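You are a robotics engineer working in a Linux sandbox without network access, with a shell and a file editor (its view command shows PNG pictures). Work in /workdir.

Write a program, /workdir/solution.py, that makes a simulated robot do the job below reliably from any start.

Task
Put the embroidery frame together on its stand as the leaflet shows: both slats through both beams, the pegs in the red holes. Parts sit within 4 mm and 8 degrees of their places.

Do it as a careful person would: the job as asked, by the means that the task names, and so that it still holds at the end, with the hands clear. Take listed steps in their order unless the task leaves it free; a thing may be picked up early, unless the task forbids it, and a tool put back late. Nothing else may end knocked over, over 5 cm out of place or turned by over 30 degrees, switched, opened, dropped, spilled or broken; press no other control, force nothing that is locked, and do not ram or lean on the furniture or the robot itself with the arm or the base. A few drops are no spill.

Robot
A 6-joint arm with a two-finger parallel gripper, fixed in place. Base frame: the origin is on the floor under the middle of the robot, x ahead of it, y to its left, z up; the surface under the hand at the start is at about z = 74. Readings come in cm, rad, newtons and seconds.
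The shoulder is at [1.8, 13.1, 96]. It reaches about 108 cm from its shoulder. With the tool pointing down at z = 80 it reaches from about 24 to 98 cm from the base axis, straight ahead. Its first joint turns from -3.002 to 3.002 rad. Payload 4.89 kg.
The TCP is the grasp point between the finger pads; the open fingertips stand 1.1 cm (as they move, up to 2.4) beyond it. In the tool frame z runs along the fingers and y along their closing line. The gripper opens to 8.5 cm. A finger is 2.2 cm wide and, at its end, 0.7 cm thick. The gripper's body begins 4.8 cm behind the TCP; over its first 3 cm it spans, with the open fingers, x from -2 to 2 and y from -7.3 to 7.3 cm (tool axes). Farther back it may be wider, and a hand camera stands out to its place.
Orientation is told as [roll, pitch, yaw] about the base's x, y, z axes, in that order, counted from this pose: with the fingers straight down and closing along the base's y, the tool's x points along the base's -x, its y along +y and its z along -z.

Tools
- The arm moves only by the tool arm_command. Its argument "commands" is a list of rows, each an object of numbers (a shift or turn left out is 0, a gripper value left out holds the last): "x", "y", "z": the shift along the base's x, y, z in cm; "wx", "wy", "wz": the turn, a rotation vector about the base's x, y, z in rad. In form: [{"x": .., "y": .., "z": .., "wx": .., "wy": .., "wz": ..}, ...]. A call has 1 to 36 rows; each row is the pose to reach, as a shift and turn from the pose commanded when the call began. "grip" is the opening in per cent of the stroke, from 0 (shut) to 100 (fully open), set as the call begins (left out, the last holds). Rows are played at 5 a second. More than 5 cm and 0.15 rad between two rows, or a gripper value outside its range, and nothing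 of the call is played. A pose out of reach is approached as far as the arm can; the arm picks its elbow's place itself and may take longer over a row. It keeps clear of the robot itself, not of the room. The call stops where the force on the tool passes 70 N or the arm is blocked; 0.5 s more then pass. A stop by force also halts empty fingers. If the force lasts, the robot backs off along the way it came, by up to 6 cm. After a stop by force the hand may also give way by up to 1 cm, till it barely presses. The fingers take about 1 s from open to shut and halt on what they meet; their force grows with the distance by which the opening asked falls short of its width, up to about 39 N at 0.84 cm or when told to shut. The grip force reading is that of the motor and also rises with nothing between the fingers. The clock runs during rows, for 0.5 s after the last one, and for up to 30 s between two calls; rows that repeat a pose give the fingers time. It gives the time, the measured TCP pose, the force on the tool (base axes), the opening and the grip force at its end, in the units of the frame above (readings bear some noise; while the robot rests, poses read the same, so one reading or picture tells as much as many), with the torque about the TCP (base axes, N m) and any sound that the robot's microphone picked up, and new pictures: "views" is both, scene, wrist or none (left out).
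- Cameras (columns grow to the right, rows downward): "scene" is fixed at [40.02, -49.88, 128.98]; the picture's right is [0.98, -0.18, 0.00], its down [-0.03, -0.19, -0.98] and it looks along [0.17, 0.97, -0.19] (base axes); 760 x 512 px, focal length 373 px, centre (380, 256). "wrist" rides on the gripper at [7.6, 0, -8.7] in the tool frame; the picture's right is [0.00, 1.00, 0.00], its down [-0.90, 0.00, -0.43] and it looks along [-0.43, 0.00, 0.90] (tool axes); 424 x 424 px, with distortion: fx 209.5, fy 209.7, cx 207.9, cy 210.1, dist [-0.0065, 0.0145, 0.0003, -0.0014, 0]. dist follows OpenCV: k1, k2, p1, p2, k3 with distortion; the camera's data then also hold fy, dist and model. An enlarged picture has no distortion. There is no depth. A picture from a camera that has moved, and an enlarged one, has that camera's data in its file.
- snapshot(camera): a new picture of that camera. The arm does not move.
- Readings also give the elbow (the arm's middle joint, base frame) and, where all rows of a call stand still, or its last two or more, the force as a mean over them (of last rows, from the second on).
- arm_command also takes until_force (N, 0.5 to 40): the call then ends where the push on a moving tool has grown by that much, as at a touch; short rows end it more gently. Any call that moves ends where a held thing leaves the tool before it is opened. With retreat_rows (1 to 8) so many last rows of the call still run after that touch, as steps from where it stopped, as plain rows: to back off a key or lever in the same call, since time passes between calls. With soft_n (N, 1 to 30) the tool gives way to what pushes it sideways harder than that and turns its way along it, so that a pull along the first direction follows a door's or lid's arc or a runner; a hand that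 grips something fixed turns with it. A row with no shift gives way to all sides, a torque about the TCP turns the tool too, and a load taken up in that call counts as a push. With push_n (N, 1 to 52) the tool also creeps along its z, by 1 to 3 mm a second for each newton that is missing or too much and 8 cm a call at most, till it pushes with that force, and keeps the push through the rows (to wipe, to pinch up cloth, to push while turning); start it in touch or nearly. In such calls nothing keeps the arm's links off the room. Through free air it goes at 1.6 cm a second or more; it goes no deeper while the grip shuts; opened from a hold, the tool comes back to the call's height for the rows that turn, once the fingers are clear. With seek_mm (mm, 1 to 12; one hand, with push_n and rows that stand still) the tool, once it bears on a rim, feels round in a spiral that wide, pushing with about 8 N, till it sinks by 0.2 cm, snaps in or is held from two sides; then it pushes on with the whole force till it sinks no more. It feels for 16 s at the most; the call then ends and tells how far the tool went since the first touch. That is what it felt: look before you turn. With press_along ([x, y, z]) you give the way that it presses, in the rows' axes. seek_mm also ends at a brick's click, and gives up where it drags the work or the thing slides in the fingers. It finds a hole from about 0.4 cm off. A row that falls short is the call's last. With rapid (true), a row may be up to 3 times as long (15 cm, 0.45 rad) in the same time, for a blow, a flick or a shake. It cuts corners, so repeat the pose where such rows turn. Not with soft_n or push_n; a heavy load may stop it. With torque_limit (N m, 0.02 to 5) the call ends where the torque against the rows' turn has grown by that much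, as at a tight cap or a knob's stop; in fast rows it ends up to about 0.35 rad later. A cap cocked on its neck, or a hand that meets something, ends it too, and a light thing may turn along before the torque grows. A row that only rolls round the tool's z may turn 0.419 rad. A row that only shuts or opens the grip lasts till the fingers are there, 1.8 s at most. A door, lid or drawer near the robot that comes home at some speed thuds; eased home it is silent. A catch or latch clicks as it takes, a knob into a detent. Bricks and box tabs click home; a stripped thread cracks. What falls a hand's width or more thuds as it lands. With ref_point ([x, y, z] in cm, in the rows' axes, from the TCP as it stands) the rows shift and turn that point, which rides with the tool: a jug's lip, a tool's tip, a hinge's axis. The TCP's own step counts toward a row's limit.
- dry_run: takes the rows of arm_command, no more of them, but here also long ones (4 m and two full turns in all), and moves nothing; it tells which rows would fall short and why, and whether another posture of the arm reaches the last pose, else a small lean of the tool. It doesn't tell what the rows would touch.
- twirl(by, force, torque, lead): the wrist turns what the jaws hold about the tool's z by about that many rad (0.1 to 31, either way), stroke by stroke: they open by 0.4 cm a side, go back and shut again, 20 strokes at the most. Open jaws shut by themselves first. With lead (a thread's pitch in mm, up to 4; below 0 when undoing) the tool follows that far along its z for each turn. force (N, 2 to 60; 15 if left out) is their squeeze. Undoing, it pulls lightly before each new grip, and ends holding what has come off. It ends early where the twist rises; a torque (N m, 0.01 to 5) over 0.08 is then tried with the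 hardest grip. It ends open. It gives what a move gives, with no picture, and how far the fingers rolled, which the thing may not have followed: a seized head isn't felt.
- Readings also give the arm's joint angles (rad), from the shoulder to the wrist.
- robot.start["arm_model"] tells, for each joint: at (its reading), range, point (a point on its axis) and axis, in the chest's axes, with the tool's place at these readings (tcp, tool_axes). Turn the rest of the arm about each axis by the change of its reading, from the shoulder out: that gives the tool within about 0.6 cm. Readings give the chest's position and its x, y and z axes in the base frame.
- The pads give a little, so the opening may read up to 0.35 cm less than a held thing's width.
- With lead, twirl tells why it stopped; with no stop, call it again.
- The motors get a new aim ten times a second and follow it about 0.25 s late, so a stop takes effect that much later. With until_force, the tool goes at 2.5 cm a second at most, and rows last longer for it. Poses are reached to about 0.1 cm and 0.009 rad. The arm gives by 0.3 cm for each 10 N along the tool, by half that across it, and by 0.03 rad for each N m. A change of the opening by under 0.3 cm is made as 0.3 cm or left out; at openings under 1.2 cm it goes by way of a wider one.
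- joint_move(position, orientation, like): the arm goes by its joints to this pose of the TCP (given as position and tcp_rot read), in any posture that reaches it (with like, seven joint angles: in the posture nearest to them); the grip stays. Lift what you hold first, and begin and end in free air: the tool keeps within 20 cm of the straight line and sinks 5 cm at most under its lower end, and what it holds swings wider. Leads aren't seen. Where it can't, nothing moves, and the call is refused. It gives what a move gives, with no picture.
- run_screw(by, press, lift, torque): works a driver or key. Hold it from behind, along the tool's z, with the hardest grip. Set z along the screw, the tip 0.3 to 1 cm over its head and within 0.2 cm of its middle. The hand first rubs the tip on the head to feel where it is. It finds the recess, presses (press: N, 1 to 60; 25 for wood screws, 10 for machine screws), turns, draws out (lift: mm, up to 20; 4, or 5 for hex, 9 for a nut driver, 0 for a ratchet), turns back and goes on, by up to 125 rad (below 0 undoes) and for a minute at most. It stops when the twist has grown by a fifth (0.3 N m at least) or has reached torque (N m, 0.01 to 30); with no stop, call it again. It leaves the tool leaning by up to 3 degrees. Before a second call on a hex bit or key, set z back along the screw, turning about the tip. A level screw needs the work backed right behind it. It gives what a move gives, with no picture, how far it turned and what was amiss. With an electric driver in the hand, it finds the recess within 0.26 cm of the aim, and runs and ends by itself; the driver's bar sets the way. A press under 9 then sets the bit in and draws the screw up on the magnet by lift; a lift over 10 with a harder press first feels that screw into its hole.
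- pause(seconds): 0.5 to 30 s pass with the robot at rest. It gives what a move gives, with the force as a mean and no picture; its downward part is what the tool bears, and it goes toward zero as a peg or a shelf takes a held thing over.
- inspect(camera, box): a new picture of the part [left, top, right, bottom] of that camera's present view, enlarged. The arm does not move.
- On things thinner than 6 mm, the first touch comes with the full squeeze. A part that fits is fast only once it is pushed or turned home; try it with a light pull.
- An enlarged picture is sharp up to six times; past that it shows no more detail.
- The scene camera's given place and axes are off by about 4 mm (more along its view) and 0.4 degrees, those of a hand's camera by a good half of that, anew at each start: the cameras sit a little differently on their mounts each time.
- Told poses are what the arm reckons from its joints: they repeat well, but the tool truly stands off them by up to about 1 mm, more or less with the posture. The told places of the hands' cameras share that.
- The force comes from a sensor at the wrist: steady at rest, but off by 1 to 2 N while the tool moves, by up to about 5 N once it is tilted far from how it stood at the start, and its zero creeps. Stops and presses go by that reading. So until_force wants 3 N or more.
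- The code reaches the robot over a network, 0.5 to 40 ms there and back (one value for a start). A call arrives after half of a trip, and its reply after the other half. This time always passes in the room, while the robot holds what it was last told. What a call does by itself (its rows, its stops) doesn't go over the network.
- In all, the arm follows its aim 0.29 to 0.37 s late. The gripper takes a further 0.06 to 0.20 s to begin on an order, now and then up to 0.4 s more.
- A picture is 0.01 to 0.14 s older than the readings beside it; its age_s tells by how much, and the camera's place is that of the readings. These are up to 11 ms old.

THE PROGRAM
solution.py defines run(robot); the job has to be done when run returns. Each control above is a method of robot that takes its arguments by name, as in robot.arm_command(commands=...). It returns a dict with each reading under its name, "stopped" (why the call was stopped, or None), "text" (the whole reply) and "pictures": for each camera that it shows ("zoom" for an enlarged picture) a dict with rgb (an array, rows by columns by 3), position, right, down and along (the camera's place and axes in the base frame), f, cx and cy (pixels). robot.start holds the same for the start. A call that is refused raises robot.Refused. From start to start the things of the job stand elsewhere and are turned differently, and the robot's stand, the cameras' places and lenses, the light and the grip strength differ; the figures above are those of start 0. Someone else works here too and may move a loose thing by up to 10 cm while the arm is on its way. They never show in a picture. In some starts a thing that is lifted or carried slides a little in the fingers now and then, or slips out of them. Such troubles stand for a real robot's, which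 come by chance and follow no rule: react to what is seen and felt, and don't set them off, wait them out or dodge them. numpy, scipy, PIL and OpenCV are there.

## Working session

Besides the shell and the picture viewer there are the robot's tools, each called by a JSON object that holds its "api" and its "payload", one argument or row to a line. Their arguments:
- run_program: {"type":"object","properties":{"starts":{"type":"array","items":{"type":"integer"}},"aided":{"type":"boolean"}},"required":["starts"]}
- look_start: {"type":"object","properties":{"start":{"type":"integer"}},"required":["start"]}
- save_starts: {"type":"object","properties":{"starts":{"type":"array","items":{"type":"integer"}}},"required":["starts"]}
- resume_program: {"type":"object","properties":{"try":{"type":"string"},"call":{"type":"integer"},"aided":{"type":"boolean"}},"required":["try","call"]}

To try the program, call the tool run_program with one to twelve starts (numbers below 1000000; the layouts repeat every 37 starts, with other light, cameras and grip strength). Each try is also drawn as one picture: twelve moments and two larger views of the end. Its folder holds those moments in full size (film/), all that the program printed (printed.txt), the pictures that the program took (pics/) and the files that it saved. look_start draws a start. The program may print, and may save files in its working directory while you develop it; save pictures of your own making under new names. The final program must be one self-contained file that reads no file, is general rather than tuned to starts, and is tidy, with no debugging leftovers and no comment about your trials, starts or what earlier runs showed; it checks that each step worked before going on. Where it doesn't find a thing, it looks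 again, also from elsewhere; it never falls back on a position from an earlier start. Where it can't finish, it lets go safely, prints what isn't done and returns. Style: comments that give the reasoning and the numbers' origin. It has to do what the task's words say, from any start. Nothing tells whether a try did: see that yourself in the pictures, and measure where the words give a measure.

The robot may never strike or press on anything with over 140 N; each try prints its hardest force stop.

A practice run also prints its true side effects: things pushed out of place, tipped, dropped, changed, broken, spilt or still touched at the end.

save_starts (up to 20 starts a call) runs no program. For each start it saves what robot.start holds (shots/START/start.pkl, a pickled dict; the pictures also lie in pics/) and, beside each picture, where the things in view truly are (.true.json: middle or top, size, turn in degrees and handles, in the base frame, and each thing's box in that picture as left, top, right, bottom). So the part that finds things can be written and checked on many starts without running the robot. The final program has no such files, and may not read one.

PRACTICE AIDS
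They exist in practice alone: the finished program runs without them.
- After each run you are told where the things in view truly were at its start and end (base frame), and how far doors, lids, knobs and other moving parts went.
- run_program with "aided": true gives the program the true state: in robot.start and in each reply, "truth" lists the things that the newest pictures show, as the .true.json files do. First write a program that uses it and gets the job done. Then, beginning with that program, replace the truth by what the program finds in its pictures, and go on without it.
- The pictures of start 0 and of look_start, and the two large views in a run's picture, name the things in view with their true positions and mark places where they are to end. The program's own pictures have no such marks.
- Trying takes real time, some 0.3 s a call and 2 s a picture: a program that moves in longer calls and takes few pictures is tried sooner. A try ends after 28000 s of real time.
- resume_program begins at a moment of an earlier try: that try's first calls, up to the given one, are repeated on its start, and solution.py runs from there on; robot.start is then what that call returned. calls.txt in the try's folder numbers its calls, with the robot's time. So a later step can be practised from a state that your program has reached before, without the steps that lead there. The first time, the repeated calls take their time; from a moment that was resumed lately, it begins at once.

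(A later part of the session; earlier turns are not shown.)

View /workdir/my/s.png

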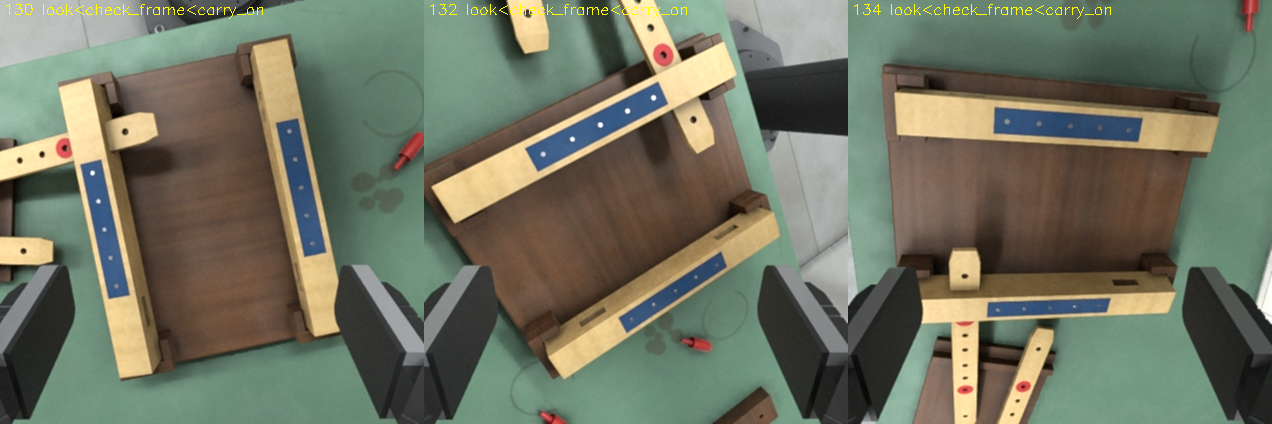

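```bash
cd /workdir && wc -l src/*.py && cat src/10_geom.py src/20_shapes.py
```

```text
   106 src/10_geom.py
   187 src/20_shapes.py
   259 src/30_vision.py
   282 src/35_finding.py
   143 src/40_arm.py
   319 src/50_bench.py
   240 src/60_plans.py
   478 src/70_job.py
  2014 total
import collections
import contextlib
import functools
import itertools

import cv2
import numpy as np
from scipy.ndimage import gaussian_filter1d
from scipy.spatial import ConvexHull
from scipy.spatial.transform import Rotation

# ----------------------------------------------------------------------------
# Geometry. Lengths are cm, angles rad, and a pose is a 4 x 4 matrix.
# ----------------------------------------------------------------------------

EX, EY, UP = np.eye(3)


def unit(v):
    return np.asarray(v, float) / max(np.linalg.norm(v), 1e-12)


def heading(angle):
    return np.array([np.cos(angle), np.sin(angle), 0.0])


def bearing(v):
    return np.arctan2(v[1], v[0])


def rot(rotvec):
    return cv2.Rodrigues(np.asarray(rotvec, float))[0]


def rotvec(matrix):
    return Rotation.from_matrix(matrix[:3, :3]).as_rotvec()


def pose(position=(0, 0, 0), rotation=np.eye(3)):
    t = np.eye(4)
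    t[:3, :3], t[:3, 3] = rotation, position
    return t


def flat_pose(position, yaw):
    return pose(position, rot(yaw * UP))


def inverse(t):
    return pose(-t[:3, 3] @ t[:3, :3], t[:3, :3].T)


def apply(t, points):
    return np.asarray(points, float) @ t[:3, :3].T + t[:3, 3]


def shifted(t, shift):
    return pose(t[:3, 3] + shift, t[:3, :3])


def nudged(t, step):
    """The pose after a shift and a turn (six numbers) in its own axes."""
    return t @ pose(step[:3], rot(step[3:]))


def swung(t, centre, turn):
    """The pose after a turn (a rotation vector) about a point."""
    return pose(centre, rot(turn)) @ shifted(t, -centre)


def reversed_ends(t):
    """The same place for a bar whose two ends are alike."""
    return t @ np.diag([-1.0, -1.0, 1.0, 1.0])


def wrapped(angle):
    return (angle + np.pi) % (2 * np.pi) - np.pi


def turn_between(a, b):
    """The shortest rotation that takes direction a to direction b."""
    axis = np.cross(a, b)
    return rot(unit(axis) * np.arctan2(np.linalg.norm(axis), np.dot(a, b)))


def distance(a, b):
    return np.linalg.norm(a[:3, 3] - b[:3, 3])


def angle_between(a, b):
    return np.linalg.norm(rotvec(a[:3, :3].T @ b[:3, :3]))


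def corners(box):
    """A box is ((x0, x1), (y0, y1), (z0, z1))."""
    return np.array(list(itertools.product(*box)), float)


def lattice(ends, spacing):
    """Points that fill a solid with eight corners, listed in the order of corners()."""
    cube = np.reshape(ends, (2, 2, 2, 3))
    shares = [np.linspace(0, 1, 1 + max(1, int(np.ceil(
        np.linalg.norm(np.diff(cube, axis=k), axis=3).max() / spacing)))) for k in range(3)]
    return np.einsum("ai,bj,ck,ijkn->abcn", *[np.c_[1 - s, s] for s in shares], cube).reshape(-1, 3)


# ----------------------------------------------------------------------------
# The kit. All sizes were measured in enlarged pictures of the hand camera.
# ----------------------------------------------------------------------------

OTHER, GREEN, WOOD, BROWN, RED, BLUE, WHITE, HAND = range(8)

TABLE_Z = 74.0
BEAM_HALF = np.array([13.0, 1.5, 1.55])
SLAT_HALF = np.array([15.0, 1.3, 0.4])
CRADLE_Y = 8.45         # the beams lie this far to either side of the stand's middle
CRADLE_FLOOR = 4.0      # above the table; the cradles' walls are 1.2 higher
CRADLE_WALL = 1.2
BEAM_TOP = CRADLE_FLOOR + 2 * BEAM_HALF[2]
SLOT_X = 8.1            # slots from the beam's middle, at half its height
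SLOT_FLOOR = CRADLE_FLOOR + BEAM_HALF[2] - SLAT_HALF[2]
RING_X = 6.2            # red holes from the slat's middle
PEG_RADIUS = 0.7
PEG_HEAD = 3.0
PEG_PIN = 1.6


class Patch:
    """A convex piece of one colour; its outline is what a picture is matched to."""

    def __init__(self, colour, points, rounding=0.0, painted=False):
        self.colour, self.points = colour, np.asarray(points, float)
        self.rounding = rounding    # radius of its edges, around the points
        self.painted = painted      # lies on the top face and shows from above only


class Shape:
    """How a kind of thing looks (patches) and what room it takes (boxes)."""

    def __init__(self, name, patches, boxes):
        self.name, self.patches, self.boxes = name, patches, np.array(boxes, float)
        self.colour = patches[0].colour
        self.filling = np.vstack([lattice(corners(box), 0.8) for box in self.boxes])
        self.bounds = np.array([self.boxes[:, :, 0].min(0), self.boxes[:, :, 1].max(0)])


def circle(radius, count=40):
    return radius * np.array([heading(a) for a in np.arange(count) * 2 * np.pi / count])


def rounded_box(colour, box, radius):
    return Patch(colour, corners(np.array(box) + [radius, -radius]), radius)


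def bar(stations):
    """Corners of cross sections (x, half width, half height) along a bar."""
    return np.vstack([corners(((x,), (-w, w), (-h, h))) for x, w, h in stations])


def turned(stations):
    """Points on circles (x, radius) about the x axis."""
    return np.vstack([np.roll(circle(r), 1, axis=1) + x * EX for x, r in stations])


def centred(half):
    return [(-h, h) for h in half]


# Long things run along their x. Sections in between keep an outline whole when
# one end of a held bar lies behind the camera.
BEAM = Shape("beam", [
    Patch(WOOD, bar([(x, *BEAM_HALF[1:]) for x in np.linspace(-13, 13, 5)])),
    Patch(BLUE, corners(((-6, 6), (-1, 1), (BEAM_HALF[2] + 0.05,))), painted=True),
], [centred(BEAM_HALF)])

SLAT = Shape("slat", [
    Patch(WOOD, bar([(x, *SLAT_HALF[1:]) for x in np.linspace(-13.8, 13.8, 7)]
                    + [(x, 0.95, 0.22) for x in (-15, 15)])),
    *[Patch(RED, circle(0.94) + (x, 0, 0.41), painted=True) for x in (-RING_X, RING_X)],
], [centred(SLAT_HALF)])

# A bar that was dropped may come to lie on the wrong side. A slat has its rings on both faces.
TOPPLED_BEAM, SLAT_ON_EDGE = (
    Shape(name, [Patch(WOOD, shape.patches[0].points[:, [0, 2, 1]])], shape.boxes[:, [0, 2, 1]])
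    for name, shape in (("toppled beam", BEAM), ("slat on edge", SLAT)))
RIGHTED = {TOPPLED_BEAM: BEAM, SLAT_ON_EDGE: SLAT}

# A peg's origin is at its shoulder, and its pin points along x.
PEG = Shape("peg", [
    Patch(RED, turned([(-PEG_HEAD, 0.5), (0.3 - PEG_HEAD, PEG_RADIUS), (0, PEG_RADIUS)])),
    Patch(RED, turned([(0, 0.3), (PEG_PIN - 0.25, 0.3), (PEG_PIN, 0.18)])),
], [((-PEG_HEAD, 0), (-0.7, 0.7), (-0.7, 0.7)), ((0, PEG_PIN), (-0.3, 0.3), (-0.3, 0.3))])

# The things below have their origin on the table. The beams run along the stand's x.
STAND_PLATE = ((-14.83, 14.83), (-11.5, 11.5), (0, 2.0))
STAND_POSTS = [(sorted((11.15 * a, 14.17 * a)), (y - 2.55, y + 2.55), (2.0, CRADLE_FLOOR + CRADLE_WALL))
               for a in (-1, 1) for y in (-CRADLE_Y, CRADLE_Y)]
STAND = Shape("stand", [rounded_box(BROWN, STAND_PLATE, 0.3)]
              + [rounded_box(BROWN, post, 0.05) for post in STAND_POSTS],
              [STAND_PLATE] + STAND_POSTS)

BLOCK_BOX = ((-10, 10), (-2.5, 2.5), (0, 2))
BLOCK = Shape("peg block", [rounded_box(BROWN, BLOCK_BOX, 0.02)], [BLOCK_BOX])

REST_BOXES = [((-10, 10), (-7.5, 7.5), (0, 0.9))] + [
    ((x - 0.45, x + 0.45), (-7.3, 7.3), (0.9, 1.9)) for x in (-7.9, 7.9)]
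REST = Shape("slat rest", [rounded_box(BROWN, box, 0.05) for box in REST_BOXES], REST_BOXES)

# The leaflet leans back by 30 degrees from its front edge (x); y points to its back.
LEAFLET = Shape("leaflet", [
    Patch(WHITE, [(x, y, z) for x in (-20.6, 20.6) for y, z in ((0, 0), (15, 25.6))]),
], [((-20.6, 20.6), (15 * k / 10, 18), (2.56 * k, 2.56 * (k + 1))) for k in range(10)])


class Thing:
    def __init__(self, shape, place, slack=None):
        self.shape, self.pose = shape, place
        self.slack = slack              # the ways in which its pose is open to doubt
        self.share = 0.0                # how much of its outline matched when it was found
        self.sharpness = 0.0            # and with how many pixels a cm it was seen

    @property
    def position(self):
        return self.pose[:3, 3]

    @property
    def axis(self):
        return self.pose[:3, 0]

    @property
    def kind(self):
        return RIGHTED.get(self.shape, self.shape)

    def spine(self):
        """Points along its middle line."""
        return apply(self.pose, np.outer(np.linspace(*self.shape.bounds[:, 0], 32)[1:-1], EX))

    def gap_to(self, points):
        """Each point's distance from the thing, below 0 inside it."""
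        local = apply(inverse(self.pose), points)[:, None]
        out = np.maximum(self.shape.boxes[:, :, 0] - local, local - self.shape.boxes[:, :, 1])
        return (np.linalg.norm(np.maximum(out, 0), axis=2) + np.minimum(out.max(2), 0)).min(1)

    def entry(self, eye, points):
        """How far along the ray from the eye (1 at its point) the thing begins; inf if missed."""
        start = apply(inverse(self.pose), eye)
        rays = apply(inverse(self.pose), points) - start + 1e-9
        faces = (self.shape.boxes - start[:, None]) / rays[:, None, :, None]
        near, far = faces.min(3).max(2), faces.max(3).min(2)
        return np.where((near < far) & (near > 0), near, np.inf).min(1)


# ----------------------------------------------------------------------------
# The hand, in the tool's axes: the maker's figures, and the rest from pictures.
# ----------------------------------------------------------------------------

FULL_GAP = 8.53
CAMERA = pose((7.576, 0, -8.718),
              np.array([[0, 1, 0], unit([-0.903, 0, -0.43]), unit([-0.43, 0, 0.903])]).T)


def fingertip(gap):
    """How far the tips stand beyond the TCP: the fingers swing on 5.7 cm links."""
    return np.sqrt(5.715 ** 2 - (gap / 2 - 0.5) ** 2) - 3.25


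def hand_pieces(gap):
    """The eight corners of each convex piece of both fingers and the palm."""
    tip, pad = fingertip(gap), gap / 2
    sections = [corners(((-half, half), (inner, outer), (z,))) for z, half, inner, outer in (
        (tip, 1.1, pad, pad + 0.7), (tip - 1.0, 1.1, pad, pad + 1.3),
        (tip - 3.7, 1.1, pad, pad + 1.3), (tip - 4.0, 2.0, pad, pad + 1.7),
        (tip - 5.6, 2.0, 0.7 * pad, pad + 3.2), (-8.0, 2.0, 0.5, 6.2 + 0.13 * gap))]
    finger = [np.vstack(pair) for pair in zip(sections, sections[1:])]
    palm = corners(((-2.0, 2.0), (-3.0, 3.0), (-5.0, -9.5)))
    return finger + [piece * (1, -1, 1) for piece in finger] + [palm]


@functools.lru_cache(maxsize=None)
def hand_balls(gap):
    """Balls (x, y, z, radius) that stand for the hand; the fingers' ends are drawn finely."""
    groups = [(lattice(piece, 0.45), 0.0) if piece[:, 2].min() > fingertip(gap) - 3.8
              else (lattice(piece, 1.6), 0.3) for piece in hand_pieces(gap)]
    groups += [
        (apply(CAMERA, lattice(corners(((-1.2, 1.2), (-1.2, 1.2), (-2.4, 0))), 1.2)), 0.3),
        (np.linspace((8.1, 0, -9.8), (3.5, 0, -14), 5), 1.2),                       # its strut
        (lattice(corners(((-5.4, -3), (-2.2, 2.2), (-12.3, -8.3))), 1.4), 0.3),     # plug box
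        (circle(3.75, 20) - 8.5 * UP, 0.3),
        (np.outer([-12.5, -15, -18, -21], UP), 4.6),
    ]
    return np.vstack([np.c_[points, np.full(len(points), radius)] for points, radius in groups])
```

```bash
cd /workdir && cat src/30_vision.py
```

```text
# ----------------------------------------------------------------------------
# Seeing
# ----------------------------------------------------------------------------

def log_chroma(rgb):
    logs = np.log(cv2.GaussianBlur(rgb.astype(np.float32), (0, 0), 0.8) + 6)
    return logs[..., [0, 2]] - logs[..., [1]]


def classify(rgb, balance):
    """Each pixel's material, by its hue around grey, which shade hardly changes."""
    grey, table = balance
    chroma = log_chroma(rgb) - grey
    hue = np.degrees(np.arctan2(chroma[..., 1], chroma[..., 0]))
    strength = np.linalg.norm(chroma, axis=2)
    light = cv2.GaussianBlur(rgb[..., 1], (0, 0), 0.8) / table
    labels = np.full(hue.shape, OTHER, np.uint8)
    labels[(strength < 0.13) & (light > 1.25)] = WHITE
    labels[(hue < -112) & (strength > 0.09)] = GREEN
    labels[(hue > -92) & (hue < -54) & (strength > 0.17)] = WOOD
    labels[(hue >= -54) & (hue < -18) & (strength > 0.1)] = BROWN
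    labels[(hue >= -54) & (hue < -40) & (strength > 0.17) & (light > 1.15)] = WOOD
    labels[(hue > -22) & (hue < 16) & (strength > 0.5)] = RED
    labels[(hue > -34) & (hue < 0) & (strength > 0.7)] = RED    # lit by the wood beside it
    labels[(hue > 105) & (hue < 165) & (strength > 0.22)] = BLUE
    return labels


class Lens:
    """A camera's true seat and white balance, shared by all its pictures."""

    def __init__(self, seat):
        self.seat = seat
        self.balance, self.evidence = (np.zeros(2), 100.0), 0

    def weigh(self, rgb):
        """Take grey and the brightness from the green table top, till enough of it was seen."""
        chroma = log_chroma(rgb)
        green = (chroma[..., 0] < -0.1) & (chroma[..., 1] < -0.02) & (rgb[..., 1] > 35)
        if green.mean() > self.evidence and self.evidence < 0.25:
            # In any light, grey lies this far from the table's green.
            self.balance = np.median(chroma[green], axis=0) + (0.23, 0.14), np.median(rgb[green][:, 1])
            self.evidence = green.mean()


class View:
    """A picture without distortion, and the pose of what carried the camera."""

    def __init__(self, picture, lens, carrier, gap, things):
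        self.lens, self.carrier = lens, carrier
        self.things = things        # whatever may hide something in it
        self.rgb = np.asarray(picture["rgb"], np.float32)
        self.f, self.centre = picture["f"], np.array([picture["cx"], picture["cy"]])
        self.size = np.array(self.rgb.shape[1::-1])
        self.labels = classify(self.rgb, lens.balance)
        for piece in hand_pieces(gap):
            uv = self.pixels(apply(inverse(lens.seat), piece))
            outline = cv2.convexHull(np.clip(uv, -2e4, 2e4).astype(np.int32))
            cv2.fillConvexPoly(self.labels, outline, HAND)
            cv2.polylines(self.labels, [outline], True, HAND, int(0.02 * self.f))

    @property
    def camera(self):
        return self.carrier @ self.lens.seat

    @property
    def eye(self):
        return self.camera[:3, 3]

    def pixels(self, local):
        return self.centre + self.f * local[..., :2] / np.maximum(local[..., 2:], 0.5)

    def project(self, points):
        return self.pixels(apply(inverse(self.camera), points))

    def rays(self, uv):
        uv = np.atleast_2d(uv)
        return np.c_[(uv - self.centre) / self.f, np.ones(len(uv))] @ self.camera[:3, :3].T

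    def on_plane(self, uv, z):
        """Where the rays of these pixels meet the level z."""
        eye, rays = self.eye, self.rays(uv)
        return eye + rays * ((z - eye[2]) / np.minimum(rays[:, 2], -1e-3))[:, None]

    def label_at(self, uv):
        """What lies outside the picture counts as hidden by the hand."""
        ij = np.rint(uv).astype(int)
        inside = ((ij >= 0) & (ij < self.size)).all(-1)
        ij = np.clip(ij, 0, self.size - 1)
        return np.where(inside, self.labels[ij[..., 1], ij[..., 0]], HAND)


def within(outline, uv, margin=0.0):
    """Which pixels lie inside a convex outline, or less than margin outside it."""
    sides = np.roll(outline, -1, axis=0) - outline
    normals = sides[:, ::-1] * (1, -1) / (np.linalg.norm(sides, axis=1)[:, None] + 1e-9)
    return (uv @ normals.T - (outline * normals).sum(1)).max(1) < margin


def outlines(view, thing):
    """Each patch of a thing that may show, with its outline's corners in own axes and in pixels."""
    to_camera = inverse(view.camera) @ thing.pose
    from_above = inverse(to_camera)[2, 3] > thing.shape.bounds[1, 2]
    for patch in thing.shape.patches:
        points = patch.points[apply(to_camera, patch.points)[:, 2] > 1.0]
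        if len(points) > 2 and (from_above or not patch.painted):
            uv = view.pixels(apply(to_camera, points))
            order = cv2.convexHull(uv.astype(np.float32), returnPoints=False)[:, 0]
            if len(order) > 2:
                yield patch, points[order], uv[order]


def outline_samples(view, thing):
    """Points on a thing's visible outlines: (own coordinates, pixel, normal, rounding, colour)."""
    to_camera = inverse(view.camera) @ thing.pose
    others = [other for other in view.things if other is not thing]
    patches = list(outlines(view, thing))
    # No edge shows against the same colour: other patches of the thing, or a slat's rings.
    alike = patches + [outline for other in others if thing.shape is PEG and other.shape is SLAT
                       for outline in outlines(view, other)]
    samples = []
    for patch, points, uv in patches:
        sides = np.roll(uv, -1, axis=0) - uv
        lengths = np.linalg.norm(sides, axis=1) + 1e-9
        ends = np.cumsum(lengths)
        along = np.arange(0.5, ends[-1], np.clip(ends[-1] / 60, 2.0, 6.0))
        side = np.searchsorted(ends, along)
        share = (1 - (ends[side] - along) / lengths[side])[:, None]
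        # Even steps in the picture are even steps of 1 / depth.
        nearness = 1 / apply(to_camera, points)[:, 2:]
        a, b = (1 - share) * nearness[side], share * np.roll(nearness, -1, axis=0)[side]
        own = (a * points[side] + b * np.roll(points, -1, axis=0)[side]) / (a + b)
        normal = (sides[:, ::-1] * (1, -1) / lengths[:, None])[side]
        rounding = patch.rounding * view.f * (a + b)[:, 0]
        at = uv[side] + share * sides[side] + normal * rounding[:, None]
        keep = np.all([view.label_at(at + k * normal) != HAND for k in (-4, 4)], axis=0)
        for other, _, other_uv in alike:
            if other is not patch and other.colour == patch.colour:
                margin = 3 if other.painted else other.rounding * view.f * nearness.mean()
                keep &= ~within(other_uv, at + 2 * normal, margin)
        inside, outside = (view.eye + view.rays(at + k * normal) / (a + b) for k in (-3, 3))
        for other in others:
            entry = other.entry(view.eye, outside)
            keep &= np.minimum(entry, other.entry(view.eye, inside)) > 0.99
            keep &= np.isinf(entry) | (other.shape.colour != patch.colour)
        # Seen at a glancing angle, the flat end of a peg's head mirrors what is behind it.
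        if thing.shape is PEG and 0 < -unit(inverse(to_camera)[:3, 3] + PEG_HEAD * EX)[0] < 0.5:
            keep &= own[:, 0] > 0.1 - PEG_HEAD
        samples.append((own[keep], at[keep], normal[keep], rounding[keep], np.full(keep.sum(), patch.colour)))
    return [np.concatenate(column) for column in zip(*samples)]


def find_edges(view, at, normal, colour, reach):
    """For each outline sample, how many pixels out its colour truly ends; NaN if nowhere near."""
    half = int(np.ceil(reach)) + 6
    steps = np.arange(-half, half + 1)
    labels = view.label_at(at[:, None] + steps[:, None] * normal[:, None])
    # At a glancing angle the brown varnish mirrors the table and turns the hue of wood.
    alike = (labels == colour[:, None]) | ((labels == WOOD) & (colour[:, None] == BROWN))
    own, foreign = np.cumsum(alike, axis=1), np.cumsum(~alike & (labels != HAND), axis=1)
    # Three pixels of the colour on the inner side, three of another on the outer.
    k = np.arange(4, len(steps) - 4)
    quality = own[:, k] - own[:, k - 3] + foreign[:, k + 3] - foreign[:, k]
    best = np.argmax(quality - 1.5 * np.abs(steps[k]) / half, axis=1)
    found = quality[np.arange(len(at)), best] >= 5
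    rough = steps[k][best] + 0.5
    # The steepest change from the inner to the outer colour places the edge within a pixel.
    fine = np.arange(-5, 5.01, 0.5)
    tangent = normal[:, ::-1] * (1, -1)
    line = at[:, None] + (rough[:, None] + fine)[..., None] * normal[:, None]
    profile = sum(cv2.remap(view.rgb, (line + s * tangent[:, None]).astype(np.float32), None,
                            cv2.INTER_LINEAR, borderMode=cv2.BORDER_REPLICATE) for s in (-1, 0, 1))
    change = profile[:, -6:-2].mean(1) - profile[:, 2:6].mean(1)
    slope = gaussian_filter1d(np.einsum("nsc,nc->ns", profile, change), 1.4, axis=1, order=1)
    peak = 5 + np.argmax(slope[:, 5:-5], axis=1)
    before, top, after = (slope[np.arange(len(at)), peak + s] for s in (-1, 0, 1))
    found &= (top >= before) & (top >= after)
    offset = rough + fine[peak] + 0.25 * (before - after) / np.minimum(before - 2 * top + after, -1e-9)
    return np.where(found & (np.abs(offset) < reach + 1), offset, np.nan)


class Edges:
    """The edges of one thing found in one view, and how they change with its pose."""

    def __init__(self, view, thing, reach):
        self.view, self.thing = view, thing
        self.own, self.kinds, self.found = np.zeros((0, 3)), np.zeros(0, int), np.zeros(0, bool)
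        self.scale = view.f / np.linalg.norm(thing.position - view.eye)  # pixels a cm
        samples = outline_samples(view, thing)
        if samples and len(samples[0]):
            own, at, normal, rounding, colour = samples
            self.scale = view.f / np.median(apply(inverse(view.camera) @ thing.pose, own)[:, 2])
            offset = find_edges(view, at, normal, colour, max(reach * self.scale, 1.5))
            self.found = ok = ~np.isnan(offset)
            self.own, self.normal = own[ok], normal[ok]
            self.seen = ((at * normal).sum(1) + offset - rounding)[ok]
            # Ends are short but tell as much as sides do, so they are kept apart.
            along = view.project(apply(thing.pose, own + 0.1 * EX)) - view.project(apply(thing.pose, own))
            is_end = np.abs((along * normal).sum(1)) > 0.6 * np.linalg.norm(along, axis=1)
            self.kinds = 2 * colour + is_end

    def matches(self):
        """For each outline sample, whether the picture has an edge right there."""
        close = self.found.copy()
        if close.any():
            close[self.found] = np.abs(self.misfit()[0]) < max(0.06 * self.scale, 1.2)
        return close

    def misfit(self):
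        """Pixels off, and their change with a nudge of the thing and of the camera."""
        to_camera = inverse(self.view.camera) @ self.thing.pose
        local = apply(to_camera, self.own)
        off = (self.view.pixels(local) * self.normal).sum(1) - self.seen
        pull = np.c_[self.normal, -(self.normal * local[:, :2]).sum(1) / local[:, 2]]
        pull *= self.view.f / local[:, 2:]
        own_pull = pull @ to_camera[:3, :3]
        return off, np.c_[own_pull, np.cross(self.own, own_pull)], -np.c_[pull, np.cross(local, pull)]


def fit(things, views, slack, reaches=(0.6, 0.3, 0.15, 0.1), lens=None):
    """Move things till their outlines match the views; gives the share of outline that does.

    slack tells how far each of a thing's six freedoms is expected to be off, and the
    reaches how far (cm) an edge is looked for in each round. With a lens, that
    camera's seat is adjusted as well.
    """
    starts = [thing.pose for thing in things] + ([CAMERA] if lens else [])
    # The hand's camera is said to be off by some 2.5 mm and 0.25 degrees.
    stiffness = 1 / np.r_[np.tile(slack, len(things)), [0.25] * 3 + [0.004] * 3 if lens else []] ** 2
    for reach in reaches:
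        edges = [(k, Edges(view, thing, reach)) for k, thing in enumerate(things) for view in views]
        for _ in range(4):
            now = [thing.pose for thing in things] + ([lens.seat] if lens else [])
            moved = [inverse(a) @ b for a, b in zip(starts, now)]
            normal = np.diag(stiffness)
            right = -stiffness * np.concatenate([np.r_[m[:3, 3], rotvec(m)] for m in moved])
            for k, found in edges:
                if len(found.own):
                    off, by_thing, by_camera = found.misfit()
                    rows = np.zeros((len(off), len(stiffness)))
                    rows[:, 6 * k:6 * k + 6] = by_thing
                    if lens:
                        rows[:, -6:] = by_camera
                    # Neighbouring samples err alike, so each counts as good to a pixel only.
                    weights = 1 / (1 + (off / max(0.25 * reach * found.scale, 0.5)) ** 2)
                    normal += rows.T @ (rows * weights[:, None])
                    right -= rows.T @ (weights * off)
            step = np.linalg.solve(normal, right).reshape(-1, 6)
            for thing, change in zip(things, step):
                thing.pose = nudged(thing.pose, change)
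            if lens:
                lens.seat = nudged(lens.seat, step[-1])
    kinds = np.concatenate([found.kinds for _, found in edges])
    matches = np.concatenate([found.matches() for _, found in edges])
    groups = [matches[kinds == kind] for kind in set(kinds)]
    weights = [min(len(group), 8) for group in groups]
    return sum(w * group.mean() for w, group in zip(weights, groups)) / max(sum(weights), 12)
```

```bash
cd /workdir && cat src/35_finding.py src/40_arm.py
```

```text
# ----------------------------------------------------------------------------
# Finding things
# ----------------------------------------------------------------------------

# How far a pose may be off (shifts, then turns, in the thing's own axes).
RESTING = (1.0, 1.0, 1e-3, 1e-4, 1e-4, 0.2)     # it lies level on something known
STANDING = (1e-3, 1.0, 1.0, 1e-4, 1e-4, 1e-4)   # a peg on one of its ends
ANYHOW = (1.0, 1.0, 1.0, 0.05, 0.1, 0.2)
ROUGHLY = (1.5, 0.8, 0.4, 0.2, 0.1)             # reaches for a first guess
LIKELY, SURE = 0.45, 0.65                       # shares of an outline that match

# The table is mapped in cells of 1 cm, all round what the arm reaches.
MAP_HALF = 140
MAP_CELLS = np.stack(np.meshgrid(*[np.arange(-MAP_HALF, MAP_HALF + 1.0)] * 2, indexing="ij"), axis=2)


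def from_above(views, z):
    """The map of what shows at the level z, each cell from the nearest view that has it."""
    points = np.dstack([MAP_CELLS, np.full(MAP_CELLS.shape[:2], z)])
    labels, nearest = np.full(points.shape[:2], HAND), np.full(points.shape[:2], np.inf)
    for view in views:
        seen, away = view.label_at(view.project(points)), np.linalg.norm(points - view.eye, axis=2)
        better = (seen != HAND) & (away < nearest)
        labels[better], nearest[better] = seen[better], away[better]
    return labels


def best_rectangle(evidence, inner, outer):
    """The pose at which a rectangle is fullest of evidence and its rim emptiest; and the score.

    Evidence runs from -1 to 1, and so does the score.
    """
    best = (-np.inf, None)
    offsets = MAP_CELLS[MAP_HALF - 28:MAP_HALF + 29, MAP_HALF - 28:MAP_HALF + 29]
    symmetric = inner[1][0] == -inner[1][1]
    for yaw in np.radians(np.arange(0, 180 if symmetric else 360, 4)):
        own = offsets @ rot(yaw * UP)[:2, :2]
        inside, around = (np.all((own > np.array(box)[:, 0]) & (own < np.array(box)[:, 1]), axis=2)
                          for box in (inner, outer))
        rim = around & ~inside
        score = cv2.filter2D(evidence.astype(np.float32), -1, (inside / inside.sum() - rim / rim.sum()) / 2)
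        cell = np.unravel_index(score.argmax(), score.shape)
        if score[cell] > best[0]:
            best = (score[cell], flat_pose((*MAP_CELLS[cell], TABLE_Z), yaw))
    return best


def find_fixtures(views):
    """The leaflet, stand, slat rest and peg block, as far as the views show them."""
    found = []
    for shape, colour, level in ((LEAFLET, WHITE, 0), (STAND, BROWN, 2), (REST, BROWN, 1), (BLOCK, BROWN, 2)):
        labels = from_above(views, TABLE_Z + level)
        evidence = (labels == colour) * 1.0 - (labels == GREEN)
        if shape is LEAFLET:    # only its lower edge is at the table's level
            inner, outer = ((-20.6, 20.6), (0, 3)), ((-33, 33), (-2, 3))
        else:
            inner = shape.bounds.T[:2]
            outer = inner + (-2, 2)
            evidence += 0.5 * (labels == WOOD) * (shape is not BLOCK)     # parts may lie on it
        cells = np.c_[MAP_CELLS[evidence > 0], np.full((evidence > 0).sum(), TABLE_Z + level)]
        explained = [np.isfinite(thing.entry(view.eye, cells)) for thing in found for view in views]
        evidence[evidence > 0] *= ~np.any(explained, axis=0)
        score, place = best_rectangle(evidence, inner, outer)
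        if score > 0.5:
            found.append(Thing(shape, place))
            fit(found[-1:], views, RESTING, ROUGHLY)
    return found


def blobs(view, colour, known):
    """The patches of a colour, but for those on known things (the leaflet has red and blue too)."""
    count, index, stats, _ = cv2.connectedComponentsWithStats((view.labels == colour).astype(np.uint8))
    for k in np.flatnonzero(stats[1:, cv2.CC_STAT_AREA] >= 8) + 1:
        blob = np.argwhere(index == k)[:, ::-1]
        ground = view.on_plane(blob[::1 + len(blob) // 50], TABLE_Z)
        explained = [np.isfinite(thing.entry(view.eye, ground)) for thing in known
                     if thing.shape is LEAFLET or colour == thing.shape.patches[-1].colour]
        if np.mean(np.any(explained, axis=0)) < 0.8:
            yield blob


def footprint(view, blob, z):
    """Middle, bearing, length and width of a blob, if it lies at the level z."""
    middle, sides, angle = cv2.minAreaRect(view.on_plane(blob, z)[:, :2].astype(np.float32))
    return np.array([*middle, z]), np.radians(angle + 90 * (sides[1] > sides[0])), max(sides), min(sides)


def ends_of(blob):
    """The two ends of a long blob's middle line."""
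    middle, sides, angle = cv2.minAreaRect(blob.astype(np.float32))
    half = max(sides) / 2 * heading(np.radians(angle + 90 * (sides[1] > sides[0])))[:2]
    return np.array([middle - half, middle + half])


def ground_under(points, known):
    """The height of whatever is topmost at each of these points."""
    sky = points.mean(0) + 1e4 * UP
    points = points * (1, 1, 0) + TABLE_Z * UP
    return sky[2] + (TABLE_Z - sky[2]) * np.min([np.ones(len(points))] + [t.entry(sky, points) for t in known], axis=0)


def level_pose(view, uv, floor, shape):
    """The pose of a bar whose top is centred on the line between two pixels, lying level on a floor."""
    a, b = view.on_plane(uv, TABLE_Z + floor + 2 * shape.bounds[1, 2])
    return flat_pose((a + b) / 2 - shape.bounds[1, 2] * UP, bearing(b - a))


def leaning_poses(view, uv, shape, known, on_top=True, end=0):
    """The same for a bar that lies across other things, with its middle as low as they let it.

    The pixels may be on its middle line instead, and may show only the piece at one end (-1 or 1).
    """
    length, half_width, half_height = shape.bounds[1]
    x, tilts, places = np.linspace(-length, length, 41), np.linspace(-0.7, 0.7, 281)[:, None], []
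    for floors in ((0, 0), (3, 3), (7, 7), (2, 7), (7, 2)):     # first guesses for the two pixels
        levels = TABLE_Z + half_height + np.array(floors)
        for _ in range(3):
            a, b = view.on_plane(uv, levels + half_height * on_top)
            along = heading(bearing(b - a))
            middle = (a + b) / 2 - end * (length - np.linalg.norm(b - a) / 2) * along
            ground = np.max([ground_under(middle + np.outer(x, along) + k * half_width * np.cross(UP, along), known)
                             for k in (-0.6, 0.6)], axis=0)
            heights = (np.interp(x * np.cos(tilts), x, ground) - x * np.sin(tilts)).max(1) + half_height
            k = np.argmin(heights + 0.01 * np.abs(tilts[:, 0]))
            levels = heights[k] + np.tan(tilts[k]) * ((np.array([a, b]) - middle) @ along)
        place = flat_pose((*middle[:2], heights[k]), bearing(along)) @ pose(rotation=rot(-tilts[k] * EY))
        if all(distance(place, other) > 0.5 for other in places):
            places.append(place)
    return [(place, RESTING) for place in places if abs(place[2, 0]) < 0.003] + [(place, ANYHOW) for place in places]


def beam_guesses(view, known):
    """A beam is known by its blue strip, 12 by 2 cm."""
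    for blob in blobs(view, BLUE, known):
        _, _, length, width = footprint(view, blob, TABLE_Z + 3.1)
        if 8 < length < 18 and length > 3 * width:
            yield BEAM, ([(level_pose(view, ends_of(blob), floor, BEAM), RESTING) for floor in (0, CRADLE_FLOOR)]
                         + leaning_poses(view, ends_of(blob), BEAM, known))


def is_ring(view, blob):
    """A slat's red ring has wood on two opposite sides."""
    middle, _, length, _ = footprint(view, blob, TABLE_Z + 2.7)
    wood = view.label_at(view.project(middle + circle(1.7, 24))) == WOOD
    return length < 3.0 and (wood[:12] & wood[12:]).sum() >= 2


def slat_poses(view, rings, known):
    """How a slat may lie whose rings show at these two pixels."""
    floors = (REST.bounds[1, 2], BEAM_TOP, 0, SLOT_FLOOR)
    return [(level_pose(view, rings, floor, SLAT), RESTING) for floor in floors] + leaning_poses(view, rings, SLAT, known)


def slat_guesses(view, known):
    """A slat is known by two red rings with wood between them."""
    rings = [blob.mean(0) for blob in blobs(view, RED, known) if is_ring(view, blob)]
    for pair in itertools.combinations(rings, 2):
        a, b = view.on_plane(pair, TABLE_Z + 2.7)
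        between = view.label_at(np.linspace(*pair, 30)[3:-3])
        if 8 < np.linalg.norm(a - b) < 18 and (between == WOOD).mean() > 0.6:
            yield SLAT, slat_poses(view, pair, known)


def lone_ring_guesses(view, known):
    """If a beam hides one of its rings, that lies to one side of the other, the way the wood runs."""
    strip = lattice(corners(((-8, 8), (-0.9, 0.9), (0, 0))), 0.9)
    for blob in blobs(view, RED, known):
        if is_ring(view, blob):
            ring = footprint(view, blob, TABLE_Z + CRADLE_FLOOR)[0]
            place = max((flat_pose(ring, yaw) for yaw in np.radians(np.arange(0, 180, 2))),
                        key=lambda place: (view.label_at(view.project(apply(place, strip))) == WOOD).sum())
            pairs = [view.project([ring, apply(place, 2 * side * RING_X * EX)]) for side in (-1, 1)]
            yield SLAT, [guess for pair in pairs for guess in slat_poses(view, pair, known)]


def upright(position):
    """The pose of a peg that stands pin down."""
    return pose(position, np.c_[-UP, EY, EX])


def peg_guesses(view, known):
    """Any other red blob of about its size may be a peg, lying either way or standing in the block."""
    for blob in blobs(view, RED, known):
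        if is_ring(view, blob):
            continue
        sight = np.linspace(*view.on_plane([blob.mean(0)] * 2, np.array([TABLE_Z, TABLE_Z + 5])), 10)
        supports = [thing.shape for thing in known
                    if thing.shape in (STAND, REST, BLOCK) and thing.gap_to(sight).min() < 0.5]
        guesses = []
        for floor in {0} | {shape.boxes[0, 2, 1] for shape in supports}:
            middle, yaw, length, _ = footprint(view, blob, TABLE_Z + floor + PEG_RADIUS)
            if 1.2 < length < 7:
                # The shoulder is 0.7 cm from the middle of the whole peg, whose thin pin may not show.
                ahead = np.clip(PEG_HEAD - length / 2, 0.7, 1.5)
                guesses += [(flat_pose(middle + ahead * heading(way), way), RESTING) for way in (yaw, yaw + np.pi)]
                if floor and BLOCK in supports:
                    middle = footprint(view, blob, TABLE_Z + floor + PEG_HEAD / 2)[0]
                    guesses.append((upright(middle - PEG_HEAD / 2 * UP), STANDING))
        yield PEG, guesses


def lies_soundly(part, known):
    """Whether a part is borne by the table or by known things, and is not sunk into them."""
    underside = part.spine() - part.shape.bounds[1, 2] * UP
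    gaps = np.min([underside[:, 2] - TABLE_Z] + [thing.gap_to(underside) for thing in known], axis=0)
    return gaps.min() < 0.6 and (gaps < -0.35).mean() < 0.3


def best_of(view, shape, guesses):
    """The guess that fits best, with its slack and its share of matching outline."""
    best = None
    for place, slack in guesses:
        part = Thing(shape, place, slack)
        part.share = fit([part], [view], slack, ROUGHLY[shape is PEG:])
        # A free pose fits a little better than a resting one even where the part does rest.
        part.share -= 0.08 * (slack is ANYHOW) + 0.2 * (shape is not PEG and not lies_soundly(part, view.things))
        part.sharpness = view.f / np.linalg.norm(part.position - view.eye)
        if best is None or part.share > best.share:
            best = part
        if best.share > 0.9 and shape is not PEG:
            break
    return best


def find_parts(view, known, least=LIKELY, guessers=(beam_guesses, slat_guesses, peg_guesses)):
    """The beams, slats and pegs that a view shows beside the known things."""
    found = []
    for guesser in guessers:
        view.things = known + found
        for shape, guesses in guesser(view, view.things):
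            part = best_of(view, shape, guesses)
            if part and part.share > (least if shape is PEG else LIKELY):
                found.append(part)
    view.things = known + found
    return found


def find_peg_anyhow(peg, views):
    """For a peg that does not lie as guessed: the height at which all views show red, then its direction."""
    uv = views[0].project(apply(peg.pose, -PEG_HEAD / 2 * EX))
    sight = views[0].on_plane([uv] * 50, TABLE_Z + np.linspace(0.3, 9, 50))
    red = sum(view.label_at(view.project(sight)) == RED for view in views)
    head, best = sight[red == red.max()].mean(0), (peg.share, peg.pose, peg.slack)
    for yaw, dip in itertools.product(np.arange(8) * np.pi / 4, (0, 0.7, -0.7, 1.4, -1.4)):
        peg.pose = pose(head, rot(yaw * UP) @ rot(dip * EY)) @ pose(PEG_HEAD / 2 * EX)
        share = fit([peg], views, (1.0, 1.0, 1.0, 1e-4, 0.5, 0.5), ROUGHLY[1:]) - 0.05
        if share > best[0]:
            best = (share, peg.pose, ANYHOW)
    peg.share, peg.pose, peg.slack = best


def blue_on_side(views, beam, side):
    """How much of the strip shows on one side of a toppled beam."""
    line = apply(beam.pose, np.linspace((-5, side * BEAM_HALF[1], 0), (5, side * BEAM_HALF[1], 0), 20))
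    return max((view.label_at(view.project(line)) == BLUE).mean() for view in views
               if side * apply(inverse(beam.pose), view.eye)[1] > 0 or view is views[0])


def find_by_wood(view, known, kinds):
    """Bars of these kinds that show neither strip nor rings, found as long patches of stray wood."""
    stray = np.isin(view.labels, (WOOD, BLUE, RED)).astype(np.uint8)
    for thing in known:
        for patch, _, uv in outlines(view, thing):
            if patch.colour != BROWN:
                corner_pixels = np.clip(uv, -2e4, 2e4).astype(np.int32)
                cv2.fillConvexPoly(stray, corner_pixels, 0)
                cv2.polylines(stray, [corner_pixels], True, 0, 5)
    # Where brown borders on green, a thin line of mixed pixels has the hue of wood.
    count, index, stats, _ = cv2.connectedComponentsWithStats(cv2.morphologyEx(stray, cv2.MORPH_OPEN, np.ones((3, 3))))
    view.things, found = known, []
    for k in np.flatnonzero(stats[1:, cv2.CC_STAT_AREA] >= 50) + 1:
        blob = np.argwhere(index == k)[:, ::-1]
        _, _, length, width = footprint(view, blob, TABLE_Z + 2)
        if 11 < length < 40 and length > 2.5 * width:
            ends = (0,) if length > 31 else (-1, 1)
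            parts = [best_of(view, shape, [guess for end in ends for guess in
                                           leaning_poses(view, ends_of(blob), shape, known, False, end)])
                     for shape in (TOPPLED_BEAM, SLAT_ON_EDGE, SLAT) if RIGHTED.get(shape, shape) in kinds]
            found += [part for part in [max(parts, key=lambda part: part.share)] if part.share > LIKELY]
    return found


# ----------------------------------------------------------------------------
# The arm
# ----------------------------------------------------------------------------

# Sizes and joint ranges are those that robot.start["arm_model"] tells.
SHOULDER = np.array([6.0, 0.0, 96.0])   # on the first joint's axis
ARM_LENGTH = 42.5 + 39.2
ARM_FOLDED = 14.0
SIDE_OFFSET = 13.4
WRIST_LINK = 10.0
HAND_LENGTH = 24.2
ROLL_RANGE = 2.98                       # of the last joint's 3.054
DOWN = np.diag([-1.0, 1.0, -1.0])       # the tool's axes at roll = pitch = yaw = 0

MAX_ROWS = 36
ROW_TURN = 0.12                         # a row may turn by 0.15 rad and shift by 5 cm
# Paces in cm a row. A stop comes a good row late, and the arm takes 7 N for each
# mm of that, so where a touch is expected it creeps.
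BRISK, GUARDED, CREEP = 4.0, 0.5, 0.12
TOUCH = 4.0                             # N; clear of the sensor's 1 to 2 N of drift


class Trouble(Exception):
    """A step did not go as expected. The job looks again and goes on from what it sees."""


class Posture:
    """How the arm stands for a pose of the tool."""

    def __init__(self, tool):
        fingers = tool[:3, 2]
        wrist = tool[:3, 3] - HAND_LENGTH * fingers
        radius = max(np.hypot(*(wrist - SHOULDER)[:2]), SIDE_OFFSET)
        side = heading(bearing(wrist - SHOULDER) - np.arcsin(SIDE_OFFSET / radius) + np.pi / 2)
        link = unit(np.cross(fingers, side))
        knee = wrist - WRIST_LINK * link
        forearm = knee - SIDE_OFFSET * side
        stretch = np.linalg.norm(forearm - SHOULDER)
        self.roll = np.arctan2(np.cross(tool[:3, 0], link) @ fingers, -link @ tool[:3, 0])
        self.spare = min(ARM_LENGTH - stretch, stretch - 2 * ARM_FOLDED, 50 * (ROLL_RANGE - abs(self.roll)))
        joints = [wrist, (wrist + knee) / 2, knee, (knee + forearm) / 2, forearm]
        self.balls = np.c_[joints, np.full(len(joints), 6.0)]


def round_base(tool):
    """A pose as radius, bearing, height, lean (two numbers) and spin about the fingers.

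    Even steps of these swing the arm round its base, and never past the last joint's stop.
    """
    out = tool[:3, 3] - SHOULDER
    rotation = rot(-bearing(out) * UP) @ tool[:3, :3]
    lean = turn_between(-UP, rotation[:, 2])
    roll = Posture(tool).roll
    spin = wrapped(bearing((lean.T @ rotation @ DOWN)[:, 0]) + roll) - roll
    return np.r_[np.hypot(*out[:2]), bearing(out), tool[2, 3], rotvec(lean)[:2], spin]


def from_base(radius, angle, height, lean_x, lean_y, spin):
    position = SHOULDER + radius * heading(angle) + (height - SHOULDER[2]) * UP
    return pose(position, rot(angle * UP) @ rot((lean_x, lean_y, 0)) @ rot(spin * UP) @ DOWN)


def swing(a, b):
    """Poses a row apart, between two given by round_base."""
    change = np.abs(b - a)
    length = np.linalg.norm([change[0], change[1] * max(a[0], b[0]), change[2]])
    turn = np.hypot(*change[3:5]) + change[1] + change[5]
    count = int(np.ceil(max(length / BRISK, turn / ROW_TURN)))
    return [from_base(*(a + (b - a) * (k + 1) / count)) for k in range(count)]


def straight(a, b, pace):
    turn = rotvec(b[:3, :3] @ a[:3, :3].T)
    count = max(1, int(np.ceil(max(distance(a, b) / pace, np.linalg.norm(turn) * 15 / pace))))
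    return [pose(a[:3, 3] + s * (b[:3, 3] - a[:3, 3]), rot(s * turn) @ a[:3, :3])
            for s in np.arange(1, count + 1) / count]


class Arm:
    """Moves the tool, keeps track of what it holds, and takes pictures."""

    def __init__(self, robot):
        self.robot, self.lens = robot, Lens(CAMERA)
        self.held = self.in_hand = self.dropped = None
        self.opening = FULL_GAP     # how wide the fingers were last opened
        self.note(robot.start)
        self.aim = self.pose        # the pose last commanded, which rows count from

    def note(self, reply):
        rotation = Rotation.from_euler("xyz", reply["tcp_rot"]).as_matrix() @ DOWN
        self.pose, self.gap = pose(reply["position"], rotation), reply["finger_gap"]
        if self.held:
            self.held.pose = self.pose @ self.in_hand

    def follow(self, poses, gap=None, **options):
        """Go through these poses; False if a touch or anything else ended it early."""
        poses = poses + (poses[-1:] or [self.aim])      # the tool lags by a row or two
        if gap is not None:
            options["grip"] = float(np.clip(100 * gap / 8.5, 0, 100))
            self.opening = gap or self.opening
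        for first in range(0, len(poses), MAX_ROWS):
            batch, gap_before = poses[first:first + MAX_ROWS], self.gap
            moves = [np.r_[p[:3, 3] - self.aim[:3, 3], rotvec(p[:3, :3] @ self.aim[:3, :3].T)] for p in batch]
            rows = [dict(zip(("x", "y", "z", "wx", "wy", "wz"), move.tolist())) for move in moves]
            reply = self.robot.arm_command(commands=rows, **options)
            self.note(reply)
            self.aim = batch[-1]
            cut_short = reply["stopped"] or distance(self.pose, self.aim) > 0.6
            if cut_short:
                kept_turn = angle_between(self.pose, self.aim) < 0.012
                self.aim = pose(self.pose[:3, 3], (self.aim if kept_turn else self.pose)[:3, :3])
            if self.held and self.gap < gap_before - 0.5:
                self.dropped, self.held = self.held, None
                raise Trouble(f"the {self.dropped.shape.name} slipped out of the fingers")
            if cut_short:
                return False
        return True

    def feel(self, goal, pace=GUARDED, force=TOUCH, gap=None):
        """A straight move that ends at a touch; True if nothing was met."""
        if gap is None and distance(self.aim, goal) < 0.02 and angle_between(self.aim, goal) < 0.001:
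            return True
        # At speed the sensor now and then tells of a touch in free air; a true one comes again.
        return any(self.follow(straight(self.aim, goal, pace), gap, until_force=force)
                   for _ in range(1 + (pace >= GUARDED)))

    def set_gap(self, gap):
        self.follow([self.aim], gap)

    def picture(self, things, target=None, radius=None):
        """The hand camera's view without distortion: all of it, or a ball enlarged."""
        size = 424      # pixels; the focal length is about half of that
        centre, half = np.full(2, size / 2), size / 2
        if target is not None:
            x, y, depth = apply(inverse(self.pose @ self.lens.seat), target)
            half = np.clip(size / 2 * radius / depth, size / 12 + 1, size / 2)
            centre = np.clip(centre + size / 2 * np.array([x, y]) / depth, half, size - half)
        box = np.r_[centre - half, centre + half].round().astype(int).tolist()
        picture = self.robot.inspect(camera="wrist", box=box)["pictures"]["zoom"]
        self.lens.weigh(picture["rgb"])
        return View(picture, self.lens, self.pose, self.gap, things)
```

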